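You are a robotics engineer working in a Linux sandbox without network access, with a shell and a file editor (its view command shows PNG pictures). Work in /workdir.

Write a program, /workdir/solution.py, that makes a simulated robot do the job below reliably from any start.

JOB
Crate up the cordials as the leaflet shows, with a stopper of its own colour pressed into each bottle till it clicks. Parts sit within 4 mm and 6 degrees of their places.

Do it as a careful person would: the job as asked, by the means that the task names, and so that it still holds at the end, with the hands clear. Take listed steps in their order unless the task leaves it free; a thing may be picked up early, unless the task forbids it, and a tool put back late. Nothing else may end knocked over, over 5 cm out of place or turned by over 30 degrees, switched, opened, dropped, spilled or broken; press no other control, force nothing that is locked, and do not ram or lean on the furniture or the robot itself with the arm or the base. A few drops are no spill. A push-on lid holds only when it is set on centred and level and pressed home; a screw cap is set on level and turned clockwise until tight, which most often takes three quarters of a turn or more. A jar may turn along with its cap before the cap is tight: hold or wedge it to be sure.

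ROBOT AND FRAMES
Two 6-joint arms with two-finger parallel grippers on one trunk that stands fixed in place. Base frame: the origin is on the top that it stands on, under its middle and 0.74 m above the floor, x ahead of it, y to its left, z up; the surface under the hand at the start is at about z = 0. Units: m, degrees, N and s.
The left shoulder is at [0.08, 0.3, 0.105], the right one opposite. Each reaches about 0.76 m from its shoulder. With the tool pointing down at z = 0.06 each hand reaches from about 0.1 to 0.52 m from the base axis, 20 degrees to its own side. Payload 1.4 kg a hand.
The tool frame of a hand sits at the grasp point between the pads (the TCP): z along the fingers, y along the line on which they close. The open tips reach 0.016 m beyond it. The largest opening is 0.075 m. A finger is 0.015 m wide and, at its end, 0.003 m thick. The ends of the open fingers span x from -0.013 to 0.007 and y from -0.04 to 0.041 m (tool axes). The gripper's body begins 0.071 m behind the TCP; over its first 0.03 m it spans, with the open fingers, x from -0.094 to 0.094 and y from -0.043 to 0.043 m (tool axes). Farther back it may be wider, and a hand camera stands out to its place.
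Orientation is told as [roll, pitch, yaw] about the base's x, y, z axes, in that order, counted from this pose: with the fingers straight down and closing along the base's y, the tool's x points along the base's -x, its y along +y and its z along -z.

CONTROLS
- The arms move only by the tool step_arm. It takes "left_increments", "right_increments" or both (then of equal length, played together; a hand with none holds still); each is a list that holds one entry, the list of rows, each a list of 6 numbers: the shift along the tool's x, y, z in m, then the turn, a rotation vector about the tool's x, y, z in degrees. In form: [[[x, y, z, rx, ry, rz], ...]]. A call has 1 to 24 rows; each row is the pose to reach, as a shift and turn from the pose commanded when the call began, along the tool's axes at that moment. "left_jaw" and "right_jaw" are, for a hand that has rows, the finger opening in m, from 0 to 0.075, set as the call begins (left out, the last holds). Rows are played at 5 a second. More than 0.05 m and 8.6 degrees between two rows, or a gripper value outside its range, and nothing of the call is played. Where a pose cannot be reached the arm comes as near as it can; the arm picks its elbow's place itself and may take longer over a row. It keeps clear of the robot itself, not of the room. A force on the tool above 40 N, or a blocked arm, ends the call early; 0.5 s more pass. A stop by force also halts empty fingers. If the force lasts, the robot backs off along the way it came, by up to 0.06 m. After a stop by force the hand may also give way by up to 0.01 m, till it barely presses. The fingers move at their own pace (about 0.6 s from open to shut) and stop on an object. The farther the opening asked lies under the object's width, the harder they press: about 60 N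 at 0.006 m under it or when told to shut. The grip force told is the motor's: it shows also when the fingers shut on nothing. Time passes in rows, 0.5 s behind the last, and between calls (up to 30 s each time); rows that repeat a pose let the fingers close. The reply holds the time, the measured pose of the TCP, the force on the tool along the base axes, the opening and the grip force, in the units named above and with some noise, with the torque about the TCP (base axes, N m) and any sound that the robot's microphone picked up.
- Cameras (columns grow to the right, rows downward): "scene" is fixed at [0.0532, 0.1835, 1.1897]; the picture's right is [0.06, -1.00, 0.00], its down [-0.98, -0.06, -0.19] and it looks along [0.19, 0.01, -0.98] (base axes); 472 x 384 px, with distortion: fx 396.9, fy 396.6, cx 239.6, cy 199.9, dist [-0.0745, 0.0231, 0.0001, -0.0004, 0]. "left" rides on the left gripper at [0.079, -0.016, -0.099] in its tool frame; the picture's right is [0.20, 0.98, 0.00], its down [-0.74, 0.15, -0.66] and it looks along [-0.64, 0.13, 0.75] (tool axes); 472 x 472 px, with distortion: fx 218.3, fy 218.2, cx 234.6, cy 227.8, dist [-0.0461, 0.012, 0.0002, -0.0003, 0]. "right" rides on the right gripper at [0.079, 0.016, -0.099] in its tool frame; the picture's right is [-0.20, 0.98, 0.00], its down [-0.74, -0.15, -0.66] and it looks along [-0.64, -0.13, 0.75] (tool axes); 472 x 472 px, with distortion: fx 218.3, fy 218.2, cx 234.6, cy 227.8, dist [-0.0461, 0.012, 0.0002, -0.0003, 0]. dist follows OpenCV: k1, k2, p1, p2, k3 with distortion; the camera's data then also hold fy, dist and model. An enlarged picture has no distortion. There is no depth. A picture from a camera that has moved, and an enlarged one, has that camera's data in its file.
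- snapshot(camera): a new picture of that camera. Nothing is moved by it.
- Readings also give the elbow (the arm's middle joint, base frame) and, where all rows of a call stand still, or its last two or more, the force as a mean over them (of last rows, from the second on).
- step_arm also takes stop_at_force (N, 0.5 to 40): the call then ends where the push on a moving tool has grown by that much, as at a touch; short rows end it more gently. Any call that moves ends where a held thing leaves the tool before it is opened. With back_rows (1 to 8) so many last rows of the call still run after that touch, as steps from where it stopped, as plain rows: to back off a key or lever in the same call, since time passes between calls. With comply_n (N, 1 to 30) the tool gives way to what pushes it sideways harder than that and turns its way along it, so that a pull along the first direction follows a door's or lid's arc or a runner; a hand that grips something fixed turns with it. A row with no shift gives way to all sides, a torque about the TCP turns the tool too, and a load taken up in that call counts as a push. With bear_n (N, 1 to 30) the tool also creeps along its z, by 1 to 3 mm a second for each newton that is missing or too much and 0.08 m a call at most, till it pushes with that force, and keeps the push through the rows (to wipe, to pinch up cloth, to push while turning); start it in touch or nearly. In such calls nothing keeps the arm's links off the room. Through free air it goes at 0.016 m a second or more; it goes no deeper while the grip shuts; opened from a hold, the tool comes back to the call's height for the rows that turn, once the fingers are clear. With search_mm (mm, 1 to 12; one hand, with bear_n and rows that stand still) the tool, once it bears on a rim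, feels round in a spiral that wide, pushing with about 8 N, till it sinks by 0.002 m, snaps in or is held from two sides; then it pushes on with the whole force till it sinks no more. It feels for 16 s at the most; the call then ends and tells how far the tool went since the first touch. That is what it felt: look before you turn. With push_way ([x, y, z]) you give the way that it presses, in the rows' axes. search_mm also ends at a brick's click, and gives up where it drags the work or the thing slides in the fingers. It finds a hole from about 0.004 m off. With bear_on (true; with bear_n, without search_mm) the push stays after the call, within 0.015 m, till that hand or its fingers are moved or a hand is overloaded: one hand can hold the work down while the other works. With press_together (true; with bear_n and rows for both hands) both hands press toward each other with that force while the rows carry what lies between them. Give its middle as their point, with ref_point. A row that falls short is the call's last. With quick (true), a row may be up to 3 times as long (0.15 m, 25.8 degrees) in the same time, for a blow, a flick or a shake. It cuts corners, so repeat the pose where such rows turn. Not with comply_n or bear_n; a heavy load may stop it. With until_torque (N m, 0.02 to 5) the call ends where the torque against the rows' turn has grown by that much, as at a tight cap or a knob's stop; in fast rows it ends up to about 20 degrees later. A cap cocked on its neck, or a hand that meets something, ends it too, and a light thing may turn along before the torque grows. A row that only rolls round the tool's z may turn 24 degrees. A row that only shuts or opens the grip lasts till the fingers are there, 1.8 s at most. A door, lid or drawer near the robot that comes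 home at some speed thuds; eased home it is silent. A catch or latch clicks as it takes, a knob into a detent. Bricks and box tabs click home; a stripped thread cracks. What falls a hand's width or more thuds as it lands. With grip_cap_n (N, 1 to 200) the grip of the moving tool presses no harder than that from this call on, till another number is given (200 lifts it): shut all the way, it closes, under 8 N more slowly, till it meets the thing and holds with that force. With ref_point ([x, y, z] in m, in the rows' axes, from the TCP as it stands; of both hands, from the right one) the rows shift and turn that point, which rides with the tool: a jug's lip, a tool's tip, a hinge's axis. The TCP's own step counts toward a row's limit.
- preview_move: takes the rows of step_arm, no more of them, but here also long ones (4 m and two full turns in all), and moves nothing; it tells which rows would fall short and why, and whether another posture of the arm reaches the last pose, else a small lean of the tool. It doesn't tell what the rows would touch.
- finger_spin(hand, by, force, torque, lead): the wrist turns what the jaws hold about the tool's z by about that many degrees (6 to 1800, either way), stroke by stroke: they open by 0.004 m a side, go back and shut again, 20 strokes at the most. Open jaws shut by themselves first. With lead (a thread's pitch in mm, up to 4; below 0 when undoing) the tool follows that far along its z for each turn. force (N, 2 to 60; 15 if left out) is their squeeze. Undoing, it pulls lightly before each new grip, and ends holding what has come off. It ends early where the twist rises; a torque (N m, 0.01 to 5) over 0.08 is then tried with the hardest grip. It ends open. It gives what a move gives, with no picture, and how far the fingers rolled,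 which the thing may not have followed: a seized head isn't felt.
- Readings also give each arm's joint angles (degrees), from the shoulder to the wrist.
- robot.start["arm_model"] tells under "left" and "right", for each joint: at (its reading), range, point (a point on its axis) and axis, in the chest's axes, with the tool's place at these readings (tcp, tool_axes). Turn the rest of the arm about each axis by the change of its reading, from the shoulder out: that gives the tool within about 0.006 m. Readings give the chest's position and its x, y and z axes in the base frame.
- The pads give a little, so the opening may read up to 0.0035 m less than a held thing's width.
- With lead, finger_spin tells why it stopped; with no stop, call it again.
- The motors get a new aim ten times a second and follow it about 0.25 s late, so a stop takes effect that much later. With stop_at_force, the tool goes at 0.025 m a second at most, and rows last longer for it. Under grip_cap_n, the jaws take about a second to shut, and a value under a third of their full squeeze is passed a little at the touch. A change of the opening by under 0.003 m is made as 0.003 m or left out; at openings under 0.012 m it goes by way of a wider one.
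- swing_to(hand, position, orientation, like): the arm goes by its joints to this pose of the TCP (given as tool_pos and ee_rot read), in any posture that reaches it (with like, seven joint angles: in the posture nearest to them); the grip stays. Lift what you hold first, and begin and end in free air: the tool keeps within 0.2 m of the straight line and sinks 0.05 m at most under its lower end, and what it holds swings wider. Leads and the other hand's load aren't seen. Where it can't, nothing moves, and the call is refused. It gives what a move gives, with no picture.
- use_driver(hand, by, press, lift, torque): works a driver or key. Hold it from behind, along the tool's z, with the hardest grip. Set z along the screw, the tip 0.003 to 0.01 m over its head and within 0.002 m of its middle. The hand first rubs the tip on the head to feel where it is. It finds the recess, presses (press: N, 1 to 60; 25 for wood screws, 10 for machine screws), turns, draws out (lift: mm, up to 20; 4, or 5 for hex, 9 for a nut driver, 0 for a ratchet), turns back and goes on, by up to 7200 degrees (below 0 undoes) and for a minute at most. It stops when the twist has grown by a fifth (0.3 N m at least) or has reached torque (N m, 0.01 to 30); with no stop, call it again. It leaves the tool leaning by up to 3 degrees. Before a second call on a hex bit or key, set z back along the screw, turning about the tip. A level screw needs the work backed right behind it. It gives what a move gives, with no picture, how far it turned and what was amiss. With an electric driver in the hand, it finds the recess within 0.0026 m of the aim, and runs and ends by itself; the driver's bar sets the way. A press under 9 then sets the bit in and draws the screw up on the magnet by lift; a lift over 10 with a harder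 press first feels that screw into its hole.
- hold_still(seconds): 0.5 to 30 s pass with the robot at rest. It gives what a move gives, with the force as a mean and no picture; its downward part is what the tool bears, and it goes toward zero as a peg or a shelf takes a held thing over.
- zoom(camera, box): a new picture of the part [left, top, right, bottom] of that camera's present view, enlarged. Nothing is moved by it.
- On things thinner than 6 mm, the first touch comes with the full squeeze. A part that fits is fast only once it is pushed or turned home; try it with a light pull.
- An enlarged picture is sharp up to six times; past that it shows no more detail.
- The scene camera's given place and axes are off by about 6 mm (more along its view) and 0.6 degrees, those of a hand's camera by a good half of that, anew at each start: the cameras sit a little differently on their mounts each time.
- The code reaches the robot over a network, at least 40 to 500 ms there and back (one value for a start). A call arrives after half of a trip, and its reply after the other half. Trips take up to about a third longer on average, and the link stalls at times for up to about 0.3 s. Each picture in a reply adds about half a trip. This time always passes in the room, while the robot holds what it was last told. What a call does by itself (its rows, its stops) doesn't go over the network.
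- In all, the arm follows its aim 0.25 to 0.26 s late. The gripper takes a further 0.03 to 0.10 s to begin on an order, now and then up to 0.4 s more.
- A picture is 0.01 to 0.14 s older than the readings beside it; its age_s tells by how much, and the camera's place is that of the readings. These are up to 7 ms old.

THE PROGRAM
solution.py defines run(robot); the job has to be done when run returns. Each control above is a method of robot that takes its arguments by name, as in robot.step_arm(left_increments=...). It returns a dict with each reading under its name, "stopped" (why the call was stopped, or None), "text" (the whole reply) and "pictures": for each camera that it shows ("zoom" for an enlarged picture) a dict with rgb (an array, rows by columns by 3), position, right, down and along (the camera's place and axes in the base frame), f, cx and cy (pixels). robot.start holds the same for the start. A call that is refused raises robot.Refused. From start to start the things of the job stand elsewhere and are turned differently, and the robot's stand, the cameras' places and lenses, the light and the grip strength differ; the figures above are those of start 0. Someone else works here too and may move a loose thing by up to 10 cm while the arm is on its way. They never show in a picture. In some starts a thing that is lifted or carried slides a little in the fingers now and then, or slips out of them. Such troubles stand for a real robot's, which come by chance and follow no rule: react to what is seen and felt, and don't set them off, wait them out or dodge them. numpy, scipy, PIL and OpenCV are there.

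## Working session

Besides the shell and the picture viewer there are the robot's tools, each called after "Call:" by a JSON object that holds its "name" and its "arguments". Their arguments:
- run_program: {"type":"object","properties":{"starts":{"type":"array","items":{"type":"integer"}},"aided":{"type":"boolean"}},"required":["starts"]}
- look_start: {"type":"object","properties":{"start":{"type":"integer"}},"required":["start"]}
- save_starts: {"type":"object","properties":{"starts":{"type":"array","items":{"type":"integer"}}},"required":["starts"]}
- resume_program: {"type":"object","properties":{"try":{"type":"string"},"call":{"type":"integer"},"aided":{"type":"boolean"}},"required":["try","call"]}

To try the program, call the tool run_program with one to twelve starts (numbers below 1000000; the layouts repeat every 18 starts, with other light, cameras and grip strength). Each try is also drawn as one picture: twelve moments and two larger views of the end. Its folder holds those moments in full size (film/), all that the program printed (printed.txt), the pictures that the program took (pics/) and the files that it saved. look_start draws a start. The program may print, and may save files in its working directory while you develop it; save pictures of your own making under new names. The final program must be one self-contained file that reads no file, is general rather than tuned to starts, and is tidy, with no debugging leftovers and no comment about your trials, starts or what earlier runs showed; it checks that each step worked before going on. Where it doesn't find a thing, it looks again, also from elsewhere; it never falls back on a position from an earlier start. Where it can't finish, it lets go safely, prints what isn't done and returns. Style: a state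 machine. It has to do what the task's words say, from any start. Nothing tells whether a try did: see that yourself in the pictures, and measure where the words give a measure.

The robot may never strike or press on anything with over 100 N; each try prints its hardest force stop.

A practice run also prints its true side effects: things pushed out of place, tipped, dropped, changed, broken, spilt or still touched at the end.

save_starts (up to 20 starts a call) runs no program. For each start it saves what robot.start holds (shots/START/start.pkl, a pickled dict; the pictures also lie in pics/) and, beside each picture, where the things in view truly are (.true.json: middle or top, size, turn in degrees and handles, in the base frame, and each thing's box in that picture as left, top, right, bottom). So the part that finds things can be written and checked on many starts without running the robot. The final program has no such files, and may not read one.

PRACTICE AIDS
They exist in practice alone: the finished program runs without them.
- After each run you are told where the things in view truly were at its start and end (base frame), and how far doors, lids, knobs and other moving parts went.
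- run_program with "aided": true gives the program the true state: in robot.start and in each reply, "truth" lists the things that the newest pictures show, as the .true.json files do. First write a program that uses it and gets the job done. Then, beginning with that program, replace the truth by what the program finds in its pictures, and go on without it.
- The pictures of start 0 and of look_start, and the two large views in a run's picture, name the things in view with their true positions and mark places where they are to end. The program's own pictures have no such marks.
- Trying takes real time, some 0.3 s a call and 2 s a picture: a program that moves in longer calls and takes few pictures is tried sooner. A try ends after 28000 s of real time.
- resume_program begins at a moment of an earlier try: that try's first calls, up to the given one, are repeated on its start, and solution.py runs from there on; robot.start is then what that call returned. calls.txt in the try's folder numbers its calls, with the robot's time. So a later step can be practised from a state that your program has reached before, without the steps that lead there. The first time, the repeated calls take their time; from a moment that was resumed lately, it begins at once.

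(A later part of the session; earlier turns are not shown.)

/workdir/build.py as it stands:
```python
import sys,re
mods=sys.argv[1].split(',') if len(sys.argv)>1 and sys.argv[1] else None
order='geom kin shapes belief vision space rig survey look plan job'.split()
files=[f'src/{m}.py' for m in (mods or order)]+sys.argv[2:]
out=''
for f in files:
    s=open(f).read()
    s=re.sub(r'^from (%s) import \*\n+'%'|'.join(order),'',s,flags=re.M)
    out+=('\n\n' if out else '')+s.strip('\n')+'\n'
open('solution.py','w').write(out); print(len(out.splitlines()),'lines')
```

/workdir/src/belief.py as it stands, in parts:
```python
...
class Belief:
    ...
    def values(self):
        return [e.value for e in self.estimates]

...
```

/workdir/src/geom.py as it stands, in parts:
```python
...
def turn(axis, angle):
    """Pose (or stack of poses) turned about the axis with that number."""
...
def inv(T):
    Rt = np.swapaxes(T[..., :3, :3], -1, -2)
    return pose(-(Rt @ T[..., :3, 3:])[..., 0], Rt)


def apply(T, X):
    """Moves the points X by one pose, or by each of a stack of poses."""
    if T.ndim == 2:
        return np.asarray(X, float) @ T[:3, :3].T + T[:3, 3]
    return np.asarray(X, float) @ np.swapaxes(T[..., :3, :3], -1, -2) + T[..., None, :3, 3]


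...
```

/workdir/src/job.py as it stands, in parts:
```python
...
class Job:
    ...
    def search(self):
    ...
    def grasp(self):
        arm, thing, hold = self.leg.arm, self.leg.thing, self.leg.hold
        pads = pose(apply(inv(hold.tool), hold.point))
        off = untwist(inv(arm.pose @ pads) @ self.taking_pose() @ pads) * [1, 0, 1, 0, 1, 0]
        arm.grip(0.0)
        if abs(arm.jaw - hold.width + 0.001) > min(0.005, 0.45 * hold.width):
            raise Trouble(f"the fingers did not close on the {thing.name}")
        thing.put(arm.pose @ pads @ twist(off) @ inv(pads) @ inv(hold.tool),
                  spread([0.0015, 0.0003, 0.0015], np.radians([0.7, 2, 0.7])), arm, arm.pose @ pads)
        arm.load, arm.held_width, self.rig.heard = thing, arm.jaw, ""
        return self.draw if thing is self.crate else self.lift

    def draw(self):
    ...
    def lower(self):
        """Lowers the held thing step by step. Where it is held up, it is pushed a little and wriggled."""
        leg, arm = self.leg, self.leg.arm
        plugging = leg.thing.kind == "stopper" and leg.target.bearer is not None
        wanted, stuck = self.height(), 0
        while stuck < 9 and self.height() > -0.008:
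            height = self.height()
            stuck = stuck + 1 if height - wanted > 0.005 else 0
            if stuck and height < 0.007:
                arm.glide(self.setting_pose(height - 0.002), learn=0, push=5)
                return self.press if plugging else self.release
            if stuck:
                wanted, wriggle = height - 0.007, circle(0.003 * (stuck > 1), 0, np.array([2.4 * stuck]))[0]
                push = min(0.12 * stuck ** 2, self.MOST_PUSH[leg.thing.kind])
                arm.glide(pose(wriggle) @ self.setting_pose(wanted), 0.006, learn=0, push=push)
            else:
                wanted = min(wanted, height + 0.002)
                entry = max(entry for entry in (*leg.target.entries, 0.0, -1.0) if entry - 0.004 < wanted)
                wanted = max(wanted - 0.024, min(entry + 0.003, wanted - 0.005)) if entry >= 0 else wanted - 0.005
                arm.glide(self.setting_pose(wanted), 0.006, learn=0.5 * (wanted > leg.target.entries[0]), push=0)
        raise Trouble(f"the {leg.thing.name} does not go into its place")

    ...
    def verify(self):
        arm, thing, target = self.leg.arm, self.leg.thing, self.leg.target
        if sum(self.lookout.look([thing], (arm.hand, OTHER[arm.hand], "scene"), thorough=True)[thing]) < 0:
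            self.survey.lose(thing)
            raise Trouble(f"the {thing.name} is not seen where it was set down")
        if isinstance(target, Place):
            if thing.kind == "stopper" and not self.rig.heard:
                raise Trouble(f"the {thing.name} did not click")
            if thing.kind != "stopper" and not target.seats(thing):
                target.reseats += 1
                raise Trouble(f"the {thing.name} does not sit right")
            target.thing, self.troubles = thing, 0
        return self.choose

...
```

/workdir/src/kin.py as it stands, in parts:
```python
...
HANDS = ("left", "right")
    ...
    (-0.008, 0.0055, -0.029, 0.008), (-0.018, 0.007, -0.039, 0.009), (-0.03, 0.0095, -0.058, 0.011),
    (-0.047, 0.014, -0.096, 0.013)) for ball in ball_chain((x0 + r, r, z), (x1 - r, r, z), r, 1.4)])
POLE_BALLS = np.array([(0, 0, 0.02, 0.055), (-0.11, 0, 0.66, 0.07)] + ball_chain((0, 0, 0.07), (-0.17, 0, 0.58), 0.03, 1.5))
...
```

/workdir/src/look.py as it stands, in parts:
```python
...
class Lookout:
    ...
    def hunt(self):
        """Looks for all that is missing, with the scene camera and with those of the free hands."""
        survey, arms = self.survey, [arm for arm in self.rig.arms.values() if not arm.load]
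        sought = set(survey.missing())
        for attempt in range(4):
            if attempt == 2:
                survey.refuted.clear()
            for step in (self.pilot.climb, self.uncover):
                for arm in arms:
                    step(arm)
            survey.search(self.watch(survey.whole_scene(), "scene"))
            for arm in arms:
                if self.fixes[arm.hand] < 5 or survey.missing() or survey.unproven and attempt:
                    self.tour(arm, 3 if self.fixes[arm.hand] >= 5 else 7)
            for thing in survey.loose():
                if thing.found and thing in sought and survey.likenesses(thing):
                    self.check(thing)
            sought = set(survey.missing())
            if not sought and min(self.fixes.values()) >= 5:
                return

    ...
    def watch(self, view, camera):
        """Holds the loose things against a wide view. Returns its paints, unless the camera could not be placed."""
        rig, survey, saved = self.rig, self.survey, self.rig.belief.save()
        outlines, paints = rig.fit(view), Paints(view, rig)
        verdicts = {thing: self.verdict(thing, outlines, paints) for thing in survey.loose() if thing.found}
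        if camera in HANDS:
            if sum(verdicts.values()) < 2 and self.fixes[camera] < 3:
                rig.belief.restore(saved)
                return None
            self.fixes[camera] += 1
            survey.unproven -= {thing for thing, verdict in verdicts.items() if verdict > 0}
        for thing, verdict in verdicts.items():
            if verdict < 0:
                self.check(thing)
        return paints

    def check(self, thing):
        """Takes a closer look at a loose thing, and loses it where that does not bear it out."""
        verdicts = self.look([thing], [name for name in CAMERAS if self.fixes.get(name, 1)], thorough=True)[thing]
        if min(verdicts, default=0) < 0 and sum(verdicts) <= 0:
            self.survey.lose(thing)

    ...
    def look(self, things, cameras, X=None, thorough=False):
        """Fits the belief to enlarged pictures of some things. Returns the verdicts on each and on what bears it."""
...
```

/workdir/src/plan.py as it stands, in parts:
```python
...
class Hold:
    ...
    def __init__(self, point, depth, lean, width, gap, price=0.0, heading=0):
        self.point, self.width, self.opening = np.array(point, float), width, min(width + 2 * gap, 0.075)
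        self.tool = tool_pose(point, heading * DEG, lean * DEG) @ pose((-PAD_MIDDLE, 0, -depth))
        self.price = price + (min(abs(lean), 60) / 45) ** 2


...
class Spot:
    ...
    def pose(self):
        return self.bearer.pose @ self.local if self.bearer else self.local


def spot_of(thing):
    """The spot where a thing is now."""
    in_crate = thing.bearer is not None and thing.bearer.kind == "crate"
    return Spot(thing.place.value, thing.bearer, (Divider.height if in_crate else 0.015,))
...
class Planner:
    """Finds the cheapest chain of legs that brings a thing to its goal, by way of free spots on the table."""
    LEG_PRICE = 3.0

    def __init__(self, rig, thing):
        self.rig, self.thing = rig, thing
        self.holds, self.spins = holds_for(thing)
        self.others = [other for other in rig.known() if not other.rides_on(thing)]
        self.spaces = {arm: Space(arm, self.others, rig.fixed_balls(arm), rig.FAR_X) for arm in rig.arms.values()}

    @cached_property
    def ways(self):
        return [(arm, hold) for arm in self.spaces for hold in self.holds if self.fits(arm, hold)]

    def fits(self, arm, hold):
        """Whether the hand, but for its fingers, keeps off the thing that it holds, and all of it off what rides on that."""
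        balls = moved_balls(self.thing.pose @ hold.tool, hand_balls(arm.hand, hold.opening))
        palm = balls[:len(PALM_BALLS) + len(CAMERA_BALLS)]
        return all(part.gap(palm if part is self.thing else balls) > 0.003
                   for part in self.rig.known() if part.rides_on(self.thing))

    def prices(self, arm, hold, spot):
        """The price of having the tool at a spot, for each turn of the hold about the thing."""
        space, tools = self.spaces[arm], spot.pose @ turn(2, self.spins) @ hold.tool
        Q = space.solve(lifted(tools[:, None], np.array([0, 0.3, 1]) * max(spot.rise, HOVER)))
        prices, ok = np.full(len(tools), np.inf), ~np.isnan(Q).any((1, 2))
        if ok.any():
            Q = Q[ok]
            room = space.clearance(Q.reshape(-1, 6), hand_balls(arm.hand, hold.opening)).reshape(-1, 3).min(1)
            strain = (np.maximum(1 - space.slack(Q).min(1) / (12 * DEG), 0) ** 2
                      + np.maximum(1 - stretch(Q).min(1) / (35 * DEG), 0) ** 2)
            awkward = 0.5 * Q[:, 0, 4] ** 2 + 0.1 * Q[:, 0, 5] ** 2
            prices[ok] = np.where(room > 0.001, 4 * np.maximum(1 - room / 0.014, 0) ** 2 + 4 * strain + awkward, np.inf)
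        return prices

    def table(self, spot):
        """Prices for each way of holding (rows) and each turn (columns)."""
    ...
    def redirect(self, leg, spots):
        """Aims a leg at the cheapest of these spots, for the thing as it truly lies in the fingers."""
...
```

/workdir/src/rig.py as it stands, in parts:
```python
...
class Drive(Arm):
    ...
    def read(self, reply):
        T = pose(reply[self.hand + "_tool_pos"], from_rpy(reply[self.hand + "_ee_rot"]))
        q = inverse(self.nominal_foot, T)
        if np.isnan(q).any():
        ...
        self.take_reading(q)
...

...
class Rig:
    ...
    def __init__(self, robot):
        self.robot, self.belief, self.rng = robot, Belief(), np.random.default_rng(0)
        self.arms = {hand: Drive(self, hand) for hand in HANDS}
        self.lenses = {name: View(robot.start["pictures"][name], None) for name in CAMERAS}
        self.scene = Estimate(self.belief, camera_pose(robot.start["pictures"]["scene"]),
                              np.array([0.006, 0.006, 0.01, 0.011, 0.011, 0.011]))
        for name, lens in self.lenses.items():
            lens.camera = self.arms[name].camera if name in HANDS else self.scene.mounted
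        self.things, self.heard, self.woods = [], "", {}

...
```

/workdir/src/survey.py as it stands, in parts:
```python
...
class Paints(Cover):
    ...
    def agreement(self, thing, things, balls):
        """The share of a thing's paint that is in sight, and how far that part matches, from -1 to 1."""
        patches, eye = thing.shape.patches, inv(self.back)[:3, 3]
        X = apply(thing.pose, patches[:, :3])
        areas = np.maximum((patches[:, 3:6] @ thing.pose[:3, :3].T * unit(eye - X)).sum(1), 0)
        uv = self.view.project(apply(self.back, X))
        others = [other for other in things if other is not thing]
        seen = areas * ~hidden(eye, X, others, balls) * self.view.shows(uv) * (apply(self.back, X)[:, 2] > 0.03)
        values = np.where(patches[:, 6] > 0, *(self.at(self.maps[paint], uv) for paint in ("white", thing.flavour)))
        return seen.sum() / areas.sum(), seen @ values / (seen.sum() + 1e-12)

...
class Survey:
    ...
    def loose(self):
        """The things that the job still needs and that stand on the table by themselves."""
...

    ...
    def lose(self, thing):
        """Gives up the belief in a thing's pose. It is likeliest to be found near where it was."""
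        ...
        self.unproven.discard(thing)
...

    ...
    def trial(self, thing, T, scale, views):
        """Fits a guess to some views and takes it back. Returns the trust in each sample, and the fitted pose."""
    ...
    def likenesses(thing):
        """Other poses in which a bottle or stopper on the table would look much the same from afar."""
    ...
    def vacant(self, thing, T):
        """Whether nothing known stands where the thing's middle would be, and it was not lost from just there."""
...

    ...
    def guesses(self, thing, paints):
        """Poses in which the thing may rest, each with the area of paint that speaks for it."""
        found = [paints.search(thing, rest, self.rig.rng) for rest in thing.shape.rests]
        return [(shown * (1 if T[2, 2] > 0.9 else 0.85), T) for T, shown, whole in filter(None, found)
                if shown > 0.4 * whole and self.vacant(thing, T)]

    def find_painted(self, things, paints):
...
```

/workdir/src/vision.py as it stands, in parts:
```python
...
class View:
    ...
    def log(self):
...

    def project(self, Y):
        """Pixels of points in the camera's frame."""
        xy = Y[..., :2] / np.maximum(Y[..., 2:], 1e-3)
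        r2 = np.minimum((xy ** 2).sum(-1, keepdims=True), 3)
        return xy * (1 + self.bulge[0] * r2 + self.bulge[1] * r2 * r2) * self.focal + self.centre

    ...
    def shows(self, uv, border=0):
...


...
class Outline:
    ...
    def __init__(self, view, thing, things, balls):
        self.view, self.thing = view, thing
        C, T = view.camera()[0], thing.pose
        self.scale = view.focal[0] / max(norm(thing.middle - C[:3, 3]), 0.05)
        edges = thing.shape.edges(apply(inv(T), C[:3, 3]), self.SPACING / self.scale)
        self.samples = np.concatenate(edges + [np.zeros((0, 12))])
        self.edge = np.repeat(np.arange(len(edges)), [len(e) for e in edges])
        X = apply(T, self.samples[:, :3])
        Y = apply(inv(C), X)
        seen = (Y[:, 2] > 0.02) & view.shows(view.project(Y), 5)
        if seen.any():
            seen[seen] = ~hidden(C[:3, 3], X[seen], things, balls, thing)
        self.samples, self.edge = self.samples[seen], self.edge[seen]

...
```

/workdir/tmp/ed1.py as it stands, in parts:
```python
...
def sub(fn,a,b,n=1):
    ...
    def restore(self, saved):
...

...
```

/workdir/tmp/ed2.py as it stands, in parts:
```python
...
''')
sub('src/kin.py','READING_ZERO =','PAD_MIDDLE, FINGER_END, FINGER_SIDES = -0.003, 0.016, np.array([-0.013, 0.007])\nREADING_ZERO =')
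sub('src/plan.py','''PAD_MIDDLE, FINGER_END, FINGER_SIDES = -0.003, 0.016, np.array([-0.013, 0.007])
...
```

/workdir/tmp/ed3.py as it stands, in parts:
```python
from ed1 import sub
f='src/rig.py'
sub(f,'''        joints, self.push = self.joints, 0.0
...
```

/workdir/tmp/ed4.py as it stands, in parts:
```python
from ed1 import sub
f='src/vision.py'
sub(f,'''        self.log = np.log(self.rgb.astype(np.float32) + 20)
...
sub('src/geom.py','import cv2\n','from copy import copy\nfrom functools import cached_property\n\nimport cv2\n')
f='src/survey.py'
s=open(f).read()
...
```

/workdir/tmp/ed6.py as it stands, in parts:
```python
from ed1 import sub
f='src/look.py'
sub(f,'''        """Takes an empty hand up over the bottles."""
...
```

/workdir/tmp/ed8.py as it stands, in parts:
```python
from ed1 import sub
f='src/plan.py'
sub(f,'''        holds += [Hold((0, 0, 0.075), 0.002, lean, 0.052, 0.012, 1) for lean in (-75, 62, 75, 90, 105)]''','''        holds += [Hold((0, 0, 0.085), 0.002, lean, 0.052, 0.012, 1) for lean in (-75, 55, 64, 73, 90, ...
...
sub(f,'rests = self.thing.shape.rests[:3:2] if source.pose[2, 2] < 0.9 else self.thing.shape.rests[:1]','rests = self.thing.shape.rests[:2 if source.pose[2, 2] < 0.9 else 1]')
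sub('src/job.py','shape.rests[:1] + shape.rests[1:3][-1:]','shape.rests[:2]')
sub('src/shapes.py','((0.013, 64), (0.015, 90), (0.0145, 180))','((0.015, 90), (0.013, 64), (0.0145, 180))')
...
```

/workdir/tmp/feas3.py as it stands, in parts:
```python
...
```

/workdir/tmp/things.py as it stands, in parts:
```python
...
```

```bash
cd /workdir; cat > tmp/ed20.py <<'E'
from ed1 import sub
sub('src/kin.py',"    (-0.047, 0.014, -0.096, 0.013)) for ball","    (-0.047, 0.014, -0.096, 0.013), (-0.058, 0.016, -0.096, 0.014)) for ball")
f='src/vision.py'
sub(f,'''    def project(self, Y):''','''    @cached_property
    def black(self):
        """Where the picture shows the robot's own black parts."""
        red, green, blue = np.moveaxis(cv2.blur(self.rgb, (3, 3)), -1, 0)
        return cv2.erode(np.uint8((green < 75) & (green > 0.75 * red) & (blue > 0.9 * red)), np.ones((5, 5)))

    def clear(self, Y, border=0):
        """Which points in the camera's frame are in the picture, and not behind black parts of the robot."""
        uv = self.project(Y)
        u, v = np.clip(uv + 0.5, 0, self.size - 1).astype(int).T
        return (Y[:, 2] > 0.025) & self.shows(uv, border) & (self.rgb is None or self.black[v, u] == 0)

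    def project(self, Y):''')
sub(f,'''        Y = apply(inv(C), X)
        seen = (Y[:, 2] > 0.02) & view.shows(view.project(Y), 5)
''','''        seen = view.clear(apply(inv(C), X), 5)
''')
sub('src/rig.py','''            lens.camera = self.arms[name].camera if name in HANDS else self.scene.mounted
''','''            lens.rgb, lens.camera = None, self.arms[name].camera if name in HANDS else self.scene.mounted
''')
f='src/survey.py'
sub(f,'''* self.view.shows(uv) * (apply(self.back, X)[:, 2] > 0.03)''','''* self.view.clear(apply(self.back, X))''')
sub(f,'''        """Poses in which the thing may rest, each with the area of paint that speaks for it."""
        found = [paints.search(thing, rest, self.rig.rng) for rest in thing.shape.rests]
        return [(shown * (1 if T[2, 2] > 0.9 else 0.85), T) for T, shown, whole in filter(None, found)
                if shown > 0.4 * whole and self.vacant(thing, T)]
''','''        """Poses in which the thing may rest, each with how much its paint and its edges speak for it."""
        for T, shown, whole in filter(None, [paints.search(thing, rest, self.rig.rng) for rest in thing.shape.rests]):
            if shown > 0.25 * whole and self.vacant(thing, T):
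                fallen, support = T[2, 2] < 0.9, self.trial(thing, T, 0.4, [paints.view])[0].mean()
                yield shown * (1 - 0.15 * fallen) * np.clip(shown / whole + 3 * support - 1.3 - 0.3 * fallen, 0, 0.5), T
''')
f='src/look.py'
sub(f,'''            for thing in survey.loose():
                if thing.found and thing in sought and survey.likenesses(thing):
                    self.check(thing)
''','''            for thing in survey.loose():
                if thing.found and thing in sought and survey.likenesses(thing):
                    self.check(thing)
                if thing.flavour and thing in survey.unproven and attempt == 1:
                    survey.lose(thing)
''')
sub(f,'''            if not sought and min(self.fixes.values()) >= 5:''','''            if not sought and min(self.fixes.values()) >= 5 and (attempt or not survey.unproven.intersection(survey.loose())):''')
sub(f,'''            if attempt == 2:
                survey.refuted.clear()''','''            if attempt == 3:
                survey.refuted.clear()''')
sub(f,'''for attempt in range(4):''','''for attempt in range(5):''')
sub(f,'''        if camera in HANDS:
            if sum(verdicts.values()) < 2 and self.fixes[camera] < 3:
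                rig.belief.restore(saved)
                return None
            self.fixes[camera] += 1
''','''        if camera in HANDS and sum(verdicts.values()) < (2 if self.fixes[camera] < 3 else 0):
            rig.belief.restore(saved)
            paints = None
            if self.fixes[camera] < 5:
                return None
        elif camera in HANDS:
            self.fixes[camera] += 1
''')
sub(f,'''        if min(verdicts, default=0) < 0 and sum(verdicts) <= 0:''','''        if min(verdicts, default=0) < 0 and sum(verdicts) < (thing in self.survey.unproven):''')
f='src/plan.py'
sub(f,'''        self.price = price + (min(abs(lean), 60) / 45) ** 2
''','''        self.price, self.presses = price + (min(abs(lean), 60) / 45) ** 2, abs(lean) < 46
''')
sub(f,'''        space, tools = self.spaces[arm], spot.pose @ turn(2, self.spins) @ hold.tool
''','''        space, tools = self.spaces[arm], spot.pose @ turn(2, self.spins) @ hold.tool
        again = (np.inf if self.thing.bearer is spot.bearer else self.LEG_PRICE) if spot.in_neck and not hold.presses else 0
''')
sub(f,'''        return prices

    def table''','''        return prices + again

    def table''')
sub(f,'''        return self.bearer.pose @ self.local if self.bearer else self.local
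''','''        return self.bearer.pose @ self.local if self.bearer else self.local

    @property
    def in_neck(self):
        return self.bearer is not None and self.bearer.kind == "bottle"
''')
f='src/job.py'
sub(f,'''        plugging = leg.thing.kind == "stopper" and leg.target.bearer is not None
''','')
sub(f,'''self.press if plugging else''','''self.press if leg.target.in_neck and leg.hold.presses else''')
sub(f,'''        if isinstance(target, Place):
''','''        if isinstance(target, Place) and (self.leg.hold.presses or not target.in_neck):
''')
sub(f,'''        return self.draw if thing is self.crate else self.lift
''','''        if self.leg.source.in_neck and self.leg.target.in_neck and self.leg.target.reseats % 2 == 0:
            Planner(self.rig, thing).redirect(self.leg, [self.leg.target])
            return self.press
        return self.draw if thing is self.crate else self.lift
''')
E
echo
```

```text
(no output)
```

```bash
cd /workdir; python3 - <<'E'
s=open('tmp/ed20.py').read(); s=s[:s.index("sub(f,'''        return self.draw if thing")]; open('tmp/ed20.py','w').write(s)
E
./py tmp/ed20.py && ./py build.py "" tmp/trace.py tmp/recorder.py && cat tmp/recorder.py | head -40; ./py tmp/feas3.py 3 2>&1 | tail -22 | cut -c1-150
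```

```text
2551 lines


# ---- dev recorder
import pickle as _pickle, time as _time, traceback as _tb
class _Rec:
    def __init__(s, robot):
        s._r = robot; s.start = robot.start; s.Refused = robot.Refused; s.log = [('start', {}, robot.start)]
    def __getattr__(s, name):
        def f(**kw):
            try: r = getattr(s._r, name)(**kw)
            except s.Refused as e:
                s.log.append((name, kw, str(e))); raise
            c = dict(r); c['pictures'] = {k: {a: b for a, b in p.items() if a != 'rgb'} for k, p in r.get('pictures', {}).items()}
            s.log.append((name, kw, c)); return r
        return f
_run = run
def run(robot):
    r = _Rec(robot); t = _time.process_time()
    try: _run(r)
    except Exception as e: print('CRASH', repr(e), [(f.name, f.lineno) for f in _tb.extract_tb(e.__traceback__) if f.name not in ('g', 'f', 'run')])
    finally:
        _pickle.dump(r.log, open('rec.pkl', 'wb')); print('calls', len(r.log), 'cpu %.0f' % (_time.process_time() - t))
3 8s L28(1.6) L36(3.1) L28(1.9) R36(0.6) L36(0.9) L80(2.0) R44(1.0) R36(2.0) L80(2.3) R36(0.7) L36(0.7) L28(0.5) R28(0.4) L80(7.0) R36(0.7) 
```

Call:
{"name": "run_program", "arguments": {"starts": [19,20,21,24,26,29], "aided": true}}

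```text
start 19: the program ran to its end; ended at 347 s after 118 calls; force stops 0; side effects: none; picture: runs/017_start19/film.png
truly, at the start (base frame, m): cordial crate middle [0.56, 0.034, 0.037], turned -166.0 degrees; long divider middle [0.406, 0.42, 0.055], turned -65.0 degrees; short divider middle [0.316, 0.378, 0.055], turned -65.0 degrees; short divider middle [0.361, 0.399, 0.055], turned -65.0 degrees; plum cordial bottle middle [0.263, -0.191, 0.083], turned -106.0 degrees; apple cordial bottle middle [0.568, -0.125, 0.083], turned 112.0 degrees; rhubarb cordial bottle middle [0.362, -0.265, 0.083], turned -24.0 degrees; rhubarb cordial bottle middle [0.373, 0.035, 0.083], turned -49.0 degrees; apple cordial bottle middle [0.131, -0.028, 0.083], turned -126.0 degrees; plum cordial bottle middle [0.481, -0.148, 0.083], turned 63.0 degrees; purple stopper middle [0.16, -0.277, 0.015], turned 21.0 degrees; yellow stopper middle [0.346, 0.221, 0.015], turned -139.0 degrees; pink stopper middle [0.129, 0.055, 0.015], turned 87.0 degrees; pink stopper middle [0.346, -0.083, 0.015], turned -52.0 degrees; yellow stopper middle [0.343, 0.165, 0.015], turned -177.0 degrees; purple stopper middle [0.391, 0.157, 0.015], turned 84.0 degrees
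truly, at the end (base frame, m): cordial crate middle [0.56, 0.034, 0.037], turned -166.0 degrees; long divider middle [0.406, 0.42, 0.055], turned -65.0 degrees; short divider middle [0.316, 0.378, 0.055], turned -65.0 degrees; short divider middle [0.361, 0.399, 0.055], turned -65.0 degrees; plum cordial bottle middle [0.263, -0.191, 0.083], turned -106.0 degrees; apple cordial bottle middle [0.568, -0.125, 0.083], turned 112.0 degrees; rhubarb cordial bottle middle [0.362, -0.265, 0.083], turned -24.0 degrees; rhubarb cordial bottle middle [0.373, 0.035, 0.083], turned -49.0 degrees; apple cordial bottle middle [0.131, -0.028, 0.083], turned -126.0 degrees; plum cordial bottle middle [0.481, -0.148, 0.083], turned 63.0 degrees; purple stopper middle [0.16, -0.277, 0.015], turned 21.0 degrees; yellow stopper middle [0.346, 0.221, 0.015], turned -139.0 degrees; pink stopper middle [0.129, 0.055, 0.015], turned 87.0 degrees; pink stopper middle [0.346, -0.083, 0.015], turned -52.0 degrees; yellow stopper middle [0.343, 0.165, 0.015], turned -177.0 degrees; purple stopper middle [0.391, 0.157, 0.015], turned 84.0 degrees
Trouble: the right arm finds no room.
Trouble: the right arm finds no room.
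Trouble: the right arm finds no room.
Trouble: the right arm finds no room.
Trouble: the right arm finds no room.
Trouble: the right arm finds no room.
Trouble: the right arm finds no room.
Trouble: the right arm finds no room.
Trouble: the right arm finds no room.
Trouble: the right arm finds no free way.
Not done: long divider, short divider, short divider, plum bottle, apple bottle, rhubarb bottle, rhubarb bottle, apple bottle, plum bottle, plum stopper, apple stopper, rhubarb stopper, rhubarb stopper, apple stopper, plum stopper.
pictures 69 time 347.3 rss 376
calls 119 cpu 166

start 20: the program ran to its end; ended at 1529 s after 932 calls; force stops 0; side effects: none; picture: runs/017_start20/film.png
truly, at the start (base frame, m): cordial crate middle [0.388, -0.073, 0.037], turned 99.0 degrees; long divider middle [0.439, 0.304, 0.055], turned -70.0 degrees; short divider middle [0.345, 0.269, 0.055], turned -70.0 degrees; short divider middle [0.392, 0.287, 0.055], turned -70.0 degrees; plum cordial bottle middle [0.346, -0.46, 0.083], turned 76.0 degrees; apple cordial bottle middle [0.576, -0.144, 0.083], turned -29.0 degrees; rhubarb cordial bottle middle [0.351, -0.255, 0.083], turned -6.0 degrees; rhubarb cordial bottle middle [0.25, -0.198, 0.026], turned 115.0 degrees; apple cordial bottle middle [0.448, -0.276, 0.083], turned -99.0 degrees; plum cordial bottle middle [0.141, -0.114, 0.083], turned 48.0 degrees; purple stopper middle [0.447, 0.088, 0.015], turned -89.0 degrees; yellow stopper middle [0.38, 0.087, 0.015], turned -172.0 degrees; pink stopper middle [0.57, 0.044, 0.015], turned 38.0 degrees; pink stopper middle [0.325, 0.082, 0.015], turned 136.0 degrees; yellow stopper middle [0.185, -0.017, 0.015], turned 134.0 degrees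; purple stopper middle [0.13, 0.105, 0.015], turned 98.0 degrees
truly, at the end (base frame, m): cordial crate middle [0.388, -0.073, 0.037], turned 99.0 degrees; long divider middle [0.388, -0.073, 0.051], turned -81.0 degrees; short divider middle [0.393, -0.103, 0.051], turned 10.0 degrees; short divider middle [0.384, -0.044, 0.051], turned 10.0 degrees; plum cordial bottle middle [0.409, -0.01, 0.091], turned 149.0 degrees; apple cordial bottle middle [0.419, -0.067, 0.091], turned 6.0 degrees; rhubarb cordial bottle middle [0.427, -0.127, 0.091], turned 49.0 degrees; rhubarb cordial bottle middle [0.351, -0.02, 0.091], turned -106.0 degrees; apple cordial bottle middle [0.36, -0.076, 0.091], turned -40.0 degrees; plum cordial bottle middle [0.369, -0.135, 0.091], turned 30.0 degrees; purple stopper middle [0.409, -0.01, 0.174], turned -76.0 degrees; yellow stopper middle [0.36, -0.076, 0.174], turned -167.0 degrees; pink stopper middle [0.427, -0.127, 0.174], turned 7.0 degrees; pink stopper middle [0.351, -0.02, 0.174], turned 137.0 degrees; yellow stopper middle [0.419, -0.067, 0.174], turned 142.0 degrees; purple stopper middle [0.369, -0.135, 0.174], turned 68.0 degrees
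Trouble: the rhubarb bottle does not go into its place.
The crate is packed and all bottles are stoppered.
pictures 314 time 1528.7 rss 385
calls 933 cpu 102

start 21: the program ran to its end; ended at 1286 s after 722 calls; force stops 0; side effects: none; picture: runs/017_start21/film.png
truly, at the start (base frame, m): cordial crate middle [0.401, 0.018, 0.037], turned -92.0 degrees; long divider middle [0.379, 0.263, 0.055], turned -99.0 degrees; short divider middle [0.28, 0.278, 0.055], turned -99.0 degrees; short divider middle [0.329, 0.271, 0.055], turned -99.0 degrees; plum cordial bottle middle [0.246, -0.396, 0.083], turned 153.0 degrees; apple cordial bottle middle [0.548, -0.347, 0.083], turned -73.0 degrees; rhubarb cordial bottle middle [0.334, -0.351, 0.083], turned -154.0 degrees; rhubarb cordial bottle middle [0.561, -0.081, 0.083], turned -121.0 degrees; apple cordial bottle middle [0.111, -0.151, 0.083], turned 9.0 degrees; plum cordial bottle middle [0.621, -0.218, 0.083], turned 95.0 degrees; purple stopper middle [0.186, 0.221, 0.015], turned -78.0 degrees; yellow stopper middle [0.203, 0.017, 0.015], turned 98.0 degrees; pink stopper middle [0.424, -0.195, 0.015], turned -91.0 degrees; pink stopper middle [0.331, -0.257, 0.015], turned 17.0 degrees; yellow stopper middle [0.151, 0.053, 0.015], turned -19.0 degrees; purple stopper middle [0.459, 0.205, 0.015], turned 99.0 degrees
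truly, at the end (base frame, m): cordial crate middle [0.401, 0.018, 0.037], turned -92.0 degrees; long divider middle [0.4, 0.018, 0.051], turned 88.0 degrees; short divider middle [0.402, 0.048, 0.051], turned 177.0 degrees; short divider middle [0.399, -0.012, 0.051], turned 178.0 degrees; plum cordial bottle middle [0.434, 0.077, 0.091], turned 179.0 degrees; apple cordial bottle middle [0.369, 0.02, 0.091], turned -11.0 degrees; rhubarb cordial bottle middle [0.428, -0.042, 0.091], turned -105.0 degrees; rhubarb cordial bottle middle [0.374, 0.08, 0.091], turned -91.0 degrees; apple cordial bottle middle [0.428, 0.018, 0.091], turned 38.0 degrees; plum cordial bottle middle [0.369, -0.039, 0.091], turned 124.0 degrees; purple stopper middle [0.186, 0.221, 0.015], turned -78.0 degrees; yellow stopper middle [0.203, 0.017, 0.015], turned 98.0 degrees; pink stopper middle [0.428, -0.042, 0.174], turned -65.0 degrees; pink stopper middle [0.331, -0.257, 0.015], turned 17.0 degrees; yellow stopper middle [0.428, 0.018, 0.174], turned -3.0 degrees; purple stopper middle [0.434, 0.077, 0.174], turned 77.0 degrees
Trouble: the rhubarb bottle is not between the fingers.
Trouble: the left arm was stopped.
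Trouble: the left arm finds no room.
Trouble: the left arm finds no room.
Trouble: the left arm finds no room.
Trouble: the left arm finds no room.
Trouble: the left arm finds no room.
Trouble: the left arm finds no room.
Trouble: the left arm finds no room.
Trouble: the left arm finds no room.
Trouble: the left arm finds no room.
Not done: plum stopper, apple stopper, rhubarb stopper.
pictures 245 time 1286.1 rss 364
calls 723 cpu 87

start 24: the program ran to its end; ended at 1345 s after 773 calls; force stops 0; side effects: none; picture: runs/017_start24/film.png
truly, at the start (base frame, m): cordial crate middle [0.403, 0.201, 0.037], turned -89.0 degrees; long divider middle [0.4, 0.508, 0.055], turned -91.0 degrees; short divider middle [0.3, 0.51, 0.055], turned -91.0 degrees; short divider middle [0.35, 0.509, 0.055], turned -91.0 degrees; plum cordial bottle middle [0.311, -0.142, 0.083], turned -58.0 degrees; apple cordial bottle middle [0.249, 0.0, 0.083], turned 150.0 degrees; rhubarb cordial bottle middle [0.336, 0.035, 0.083], turned -151.0 degrees; rhubarb cordial bottle middle [0.119, 0.121, 0.083], turned -158.0 degrees; apple cordial bottle middle [0.162, -0.056, 0.083], turned -118.0 degrees; plum cordial bottle middle [0.524, 0.151, 0.083], turned 148.0 degrees; purple stopper middle [0.166, 0.207, 0.015], turned 52.0 degrees; yellow stopper middle [0.609, 0.238, 0.015], turned 146.0 degrees; pink stopper middle [0.296, 0.109, 0.015], turned 154.0 degrees; pink stopper middle [0.471, 0.057, 0.015], turned 138.0 degrees; yellow stopper middle [0.192, 0.113, 0.015], turned -78.0 degrees; purple stopper middle [0.398, 0.375, 0.015], turned 164.0 degrees
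truly, at the end (base frame, m): cordial crate middle [0.404, 0.201, 0.037], turned -89.0 degrees; long divider middle [0.404, 0.201, 0.051], turned 91.0 degrees; short divider middle [0.403, 0.23, 0.051], turned -178.0 degrees; short divider middle [0.404, 0.172, 0.051], turned -179.0 degrees; plum cordial bottle middle [0.433, 0.261, 0.091], turned -48.0 degrees; apple cordial bottle middle [0.432, 0.203, 0.091], turned 158.0 degrees; rhubarb cordial bottle middle [0.373, 0.259, 0.091], turned -152.0 degrees; rhubarb cordial bottle middle [0.436, 0.142, 0.091], turned -107.0 degrees; apple cordial bottle middle [0.374, 0.201, 0.091], turned -87.0 degrees; plum cordial bottle middle [0.376, 0.141, 0.091], turned 137.0 degrees; purple stopper middle [0.376, 0.141, 0.174], turned -27.0 degrees; yellow stopper middle [0.374, 0.201, 0.174], turned 71.0 degrees; pink stopper middle [0.436, 0.142, 0.174], turned 118.0 degrees; pink stopper middle [0.373, 0.259, 0.174], turned 70.0 degrees; yellow stopper middle [0.432, 0.203, 0.174], turned -96.0 degrees; purple stopper middle [0.433, 0.261, 0.174], turned -163.0 degrees
The crate is packed and all bottles are stoppered.
pictures 255 time 1344.3 rss 372
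calls 774 cpu 89

start 26: the program ran to its end; ended at 1207 s after 678 calls; force stops 0; side effects: none; picture: runs/017_start26/film.png
truly, at the start (base frame, m): cordial crate middle [0.417, -0.04, 0.037], turned -9.0 degrees; long divider middle [0.259, 0.196, 0.055], turned -29.0 degrees; short divider middle [0.211, 0.108, 0.055], turned -29.0 degrees; short divider middle [0.235, 0.152, 0.055], turned -29.0 degrees; plum cordial bottle middle [0.688, -0.363, 0.083], turned 151.0 degrees; apple cordial bottle middle [0.751, -0.147, 0.083], turned -147.0 degrees; rhubarb cordial bottle middle [0.329, -0.441, 0.083], turned 147.0 degrees; rhubarb cordial bottle middle [0.532, -0.182, 0.083], turned -38.0 degrees; apple cordial bottle middle [0.514, -0.324, 0.083], turned 99.0 degrees; plum cordial bottle middle [0.435, -0.473, 0.083], turned 157.0 degrees; purple stopper middle [0.461, -0.218, 0.015], turned 114.0 degrees; yellow stopper middle [0.202, -0.021, 0.015], turned -39.0 degrees; pink stopper middle [0.334, -0.304, 0.015], turned 130.0 degrees; pink stopper middle [0.586, 0.023, 0.015], turned 50.0 degrees; yellow stopper middle [0.114, -0.095, 0.015], turned -4.0 degrees; purple stopper middle [0.159, 0.025, 0.015], turned 16.0 degrees
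truly, at the end (base frame, m): cordial crate middle [0.385, -0.042, 0.037], turned -9.0 degrees; long divider middle [0.385, -0.043, 0.051], turned -9.0 degrees; short divider middle [0.415, -0.048, 0.051], turned -101.0 degrees; short divider middle [0.356, -0.038, 0.051], turned -98.0 degrees; plum cordial bottle middle [0.333, -0.002, 0.091], turned -168.0 degrees; apple cordial bottle middle [0.38, -0.072, 0.091], turned -108.0 degrees; rhubarb cordial bottle middle [0.322, -0.063, 0.091], turned -143.0 degrees; rhubarb cordial bottle middle [0.449, -0.022, 0.091], turned -25.0 degrees; apple cordial bottle middle [0.389, -0.013, 0.091], turned 133.0 degrees; plum cordial bottle middle [0.437, -0.081, 0.091], turned -137.0 degrees; purple stopper middle [0.461, -0.218, 0.015], turned 114.0 degrees; yellow stopper middle [0.202, -0.021, 0.015], turned -39.0 degrees; pink stopper middle [0.334, -0.304, 0.015], turned 130.0 degrees; pink stopper middle [0.586, 0.023, 0.015], turned 50.0 degrees; yellow stopper middle [0.114, -0.095, 0.015], turned -4.0 degrees; purple stopper middle [0.159, 0.025, 0.015], turned 16.0 degrees
Trouble: the rhubarb stopper is not between the fingers.
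Trouble: the rhubarb stopper is not between the fingers.
Trouble: the rhubarb stopper is not between the fingers.
Trouble: the rhubarb stopper is not between the fingers.
Trouble: the rhubarb stopper is not between the fingers.
Trouble: the rhubarb stopper is not between the fingers.
Trouble: the rhubarb stopper is not between the fingers.
Trouble: the rhubarb stopper is not between the fingers.
Trouble: the rhubarb stopper is not between the fingers.
Not done: rhubarb stopper, apple stopper, plum stopper, plum stopper, apple stopper, rhubarb stopper.
pictures 260 time 1207.2 rss 380
calls 679 cpu 84

start 29: the program ran to its end; ended at 1572 s after 907 calls; force stops 0; side effects: none; picture: runs/017_start29/film.png
truly, at the start (base frame, m): cordial crate middle [0.398, 0.111, 0.037], turned -163.0 degrees; long divider middle [0.427, 0.33, 0.055], turned -104.0 degrees; short divider middle [0.33, 0.354, 0.055], turned -104.0 degrees; short divider middle [0.379, 0.342, 0.055], turned -104.0 degrees; plum cordial bottle middle [0.315, -0.198, 0.083], turned -136.0 degrees; apple cordial bottle middle [0.567, -0.269, 0.083], turned -46.0 degrees; rhubarb cordial bottle middle [0.4, -0.295, 0.083], turned 163.0 degrees; rhubarb cordial bottle middle [0.161, -0.066, 0.083], turned -50.0 degrees; apple cordial bottle middle [0.335, -0.1, 0.083], turned 65.0 degrees; plum cordial bottle middle [0.537, -0.077, 0.083], turned -50.0 degrees; purple stopper middle [0.31, -0.283, 0.015], turned -179.0 degrees; yellow stopper middle [0.165, 0.169, 0.015], turned -39.0 degrees; pink stopper middle [0.458, -0.039, 0.015], turned -67.0 degrees; pink stopper middle [0.139, 0.11, 0.015], turned 27.0 degrees; yellow stopper middle [0.236, -0.186, 0.015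], turned 81.0 degrees; purple stopper middle [0.498, 0.332, 0.015], turned -93.0 degrees
truly, at the end (base frame, m): cordial crate middle [0.398, 0.111, 0.037], turned -163.0 degrees; long divider middle [0.399, 0.112, 0.051], turned -163.0 degrees; short divider middle [0.371, 0.103, 0.051], turned 108.0 degrees; short divider middle [0.426, 0.12, 0.051], turned 107.0 degrees; plum cordial bottle middle [0.463, 0.099, 0.091], turned -96.0 degrees; apple cordial bottle middle [0.407, 0.085, 0.091], turned 5.0 degrees; rhubarb cordial bottle middle [0.35, 0.068, 0.091], turned -140.0 degrees; rhubarb cordial bottle middle [0.446, 0.156, 0.091], turned -13.0 degrees; apple cordial bottle middle [0.389, 0.138, 0.091], turned 99.0 degrees; plum cordial bottle middle [0.334, 0.122, 0.091], turned -43.0 degrees; purple stopper middle [0.334, 0.122, 0.174], turned -102.0 degrees; yellow stopper middle [0.389, 0.138, 0.174], turned -47.0 degrees; pink stopper middle [0.35, 0.068, 0.174], turned -79.0 degrees; pink stopper middle [0.446, 0.156, 0.174], turned 41.0 degrees; yellow stopper middle [0.407, 0.085, 0.174], turned 119.0 degrees; purple stopper middle [0.463, 0.099, 0.174], turned -116.0 degrees
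Trouble: the plum bottle is not between the fingers.
The crate is packed and all bottles are stoppered.
pictures 343 time 1571.2 rss 398
calls 908 cpu 114
```

```bash
cd /workdir; ls runs | tail -6
```

```text
017_start19
017_start20
017_start21
017_start24
017_start26
017_start29
```

```bash
cd /workdir; cat > lg <<'E'
#!/bin/bash
# lg run a b
awk -v a=$2 -v b=$3 '$1>=a&&$1<=b' runs/$1/log.txt | cut -c1-5,12-170 | sed 's/  */ /g'
E
chmod +x lg; for s in 19 20 21 24 26 29; do echo "== $s"; grep -E "LOST|BETTER|TROUBLE|TRUTH NEW|STOPPED" runs/017_start$s/log.txt | cut -c1-5,12-130 | sed 's/  */ /g' | uniq -f1 | head -12; done; ./py tmp/things.py 017
```

```text
== 19
 63 LOST rhubarb bottle [ 346.9 -284.5 82.5]
 107 TROUBLE the right arm finds no room
== 20
 57 BETTER rhubarb bottle [ -1.8 -1.3 138.4 -179.1 -1.3 -2.4] err[-32.5 -7.9 0.5] tilt 91.4/90
 223 BETTER short divider [-2.6 -0.1 0.8 0.2 1.3 0.1] err[-9.9 13.5 -0. ] tilt 1.9/0
 397 TROUBLE the rhubarb bottle does not go into its place
 478 BETTER rhubarb bottle [-0.6 0.6 6.3 0.8 0.7 0.2] err[-10.5 19.7 1.7] tilt 90.6/91
 698 BETTER apple stopper [-1.1 0.1 0.7 -0.3 0.6 0.1] err[-9.2 15. -0.4] tilt 0.7/2
 725 BETTER apple stopper [-0.4 -0.8 0.3 -1.5 0. -0. ] err[-9.6 14.6 -0.2] tilt 1.6/0
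 776 TRUTH NEW stopper block [245. 2. 9.] -90.0 0
 932 BETTER rhubarb bottle [-1.6 1.3 4.3 0.6 -0.5 -0.1] err[-10.3 14. -0.2] tilt 0.4/0
== 21
 53 BETTER apple stopper [-6.8 2.5 1.2 5.5 17.7 -0.8] err[ 0.8 -2. -2.5] tilt 71.5/90
 82 TRUTH NEW stopper block [263. -44. 9.] -88.0 0
 145 BETTER short divider [ 0.9 1.1 -0.3 -0. 0. 1.1] err[ -3.7 -11. 0.5] tilt 1.9/2
 241 TRUTH NEW divider rack [329. 271. 13.] -99.0 0
 348 BETTER crate [ 0.5 0.8 0. 0.1 -0.1 0.6] err[ 2.2 -11.9 -0.3] tilt 0.2/0
 484 TROUBLE the rhubarb bottle is not between the fingers
 505 TRUTH NEW leaflet [627. 275. 133.] -91.0 0
 599 TROUBLE the left arm was stopped
 712 TROUBLE the left arm finds no room
== 24
 81 BETTER long divider [ 7.4 -1.4 -5.7 -0.9 -5.3 -0.4] err[-2.4 18.6 9. ] tilt 0.2/8
 86 BETTER long divider [ 1.2 1. -3.9 1. -2.3 0.5] err[-2.2 14.2 3.9] tilt 0.3/3
 399 BETTER plum bottle [ 1. 0.3 0.6 0.2 -1. 0. ] err[-3.8 14.4 -1.6] tilt 1.2/0
 677 TRUTH NEW leaflet [636. 520. 133.] -90.0 0
 692 TRUTH NEW divider rack [350. 509. 13.] -90.0 0
== 26
 51 BETTER plum stopper [ 15.8 -1.1 13.1 -5.5 -60.2 7.7] err[-2.4 -0.5 -0.5] tilt 60.4/0
 124 TRUTH NEW long divider [392. -43. 53.] -10.0 1
 130 TRUTH NEW long divider [385. -42. 52.] -9.0 1
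 367 TRUTH NEW leaflet [363. 347. 133.] -41.0 0
 464 BETTER apple bottle [-0.1 -0.3 -0.1 -0. -0. 0. ] err[ 2.4 2.4 -0.4] tilt 0.0/0
 567 BETTER rhubarb bottle [-0.2 0.1 -3.2 0. 1.6 -0.2] err[-0.8 1.9 2.8] tilt 1.4/0
 578 TROUBLE the rhubarb stopper is not between the fingers
== 29
 23 BETTER apple stopper [ 12.2 -29.8 -0. -0. 0. -0.1] err[-9.1 3.3 -0.5] tilt 0.0/0
 23 LOST apple stopper [ 239.1 -212.5 14.5]
 80 LOST plum stopper [ 332. -217.4 13. ]
 107 BETTER plum stopper [ 16.8 2.4 19.9 43.3 -77.1 -46.6] err[ 5.8 -19.1 1.5] tilt 85.3/0
 269 TROUBLE the plum bottle is not between the fingers
 325 TRUTH NEW stopper block [245. 100. 9.] -90.0 0
 374 BETTER apple bottle [ 0.3 0.2 0.6 0.1 -0.6 -0. ] err[ 5.3 -13.5 -1.3] tilt 1.3/0
 576 TRUTH NEW divider rack [378. 342. 13.] -104.0 0
 715 BETTER rhubarb bottle [-0.8 0.2 0.4 0.3 0.3 0. ] err[ 4. -14.2 -1. ] tilt 0.4/0
 781 BETTER rhubarb bottle [-0.4 0.2 -0.4 0. 0.3 0. ] err[ 3.8 -13.1 0.9] tilt 0.6/0
 907 BETTER plum bottle [ 1.2 -1.2 -2.1 1.9 1.8 -0.1] err[ 4.4 -13.5 -1.4] tilt 0.8/0
017_start19 gauge [-14. -15.] -0.7 []
017_start20 gauge [-9.  9.] -0.2 ['plum bottle [-2.9  0.3 -0.6]']
017_start21 gauge [-0.  0.] -0.4 []
017_start24 gauge [-1. 10.] 0.4 []
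017_start26 gauge [6. 0.] -0.4 ['block unproven', 'short divider [-24.3 -43.2  -0.1]']
017_start29 gauge [  5. -12.] -0.2 ['short divider [-0.2  2.5  0.2]', 'short divider [-0.4  5.2  0.8]', 'apple bottle [ 2.3 -2.3 -0.6]', 'rhubarb bottle [-0.2 -2.7 -0.4]']
```

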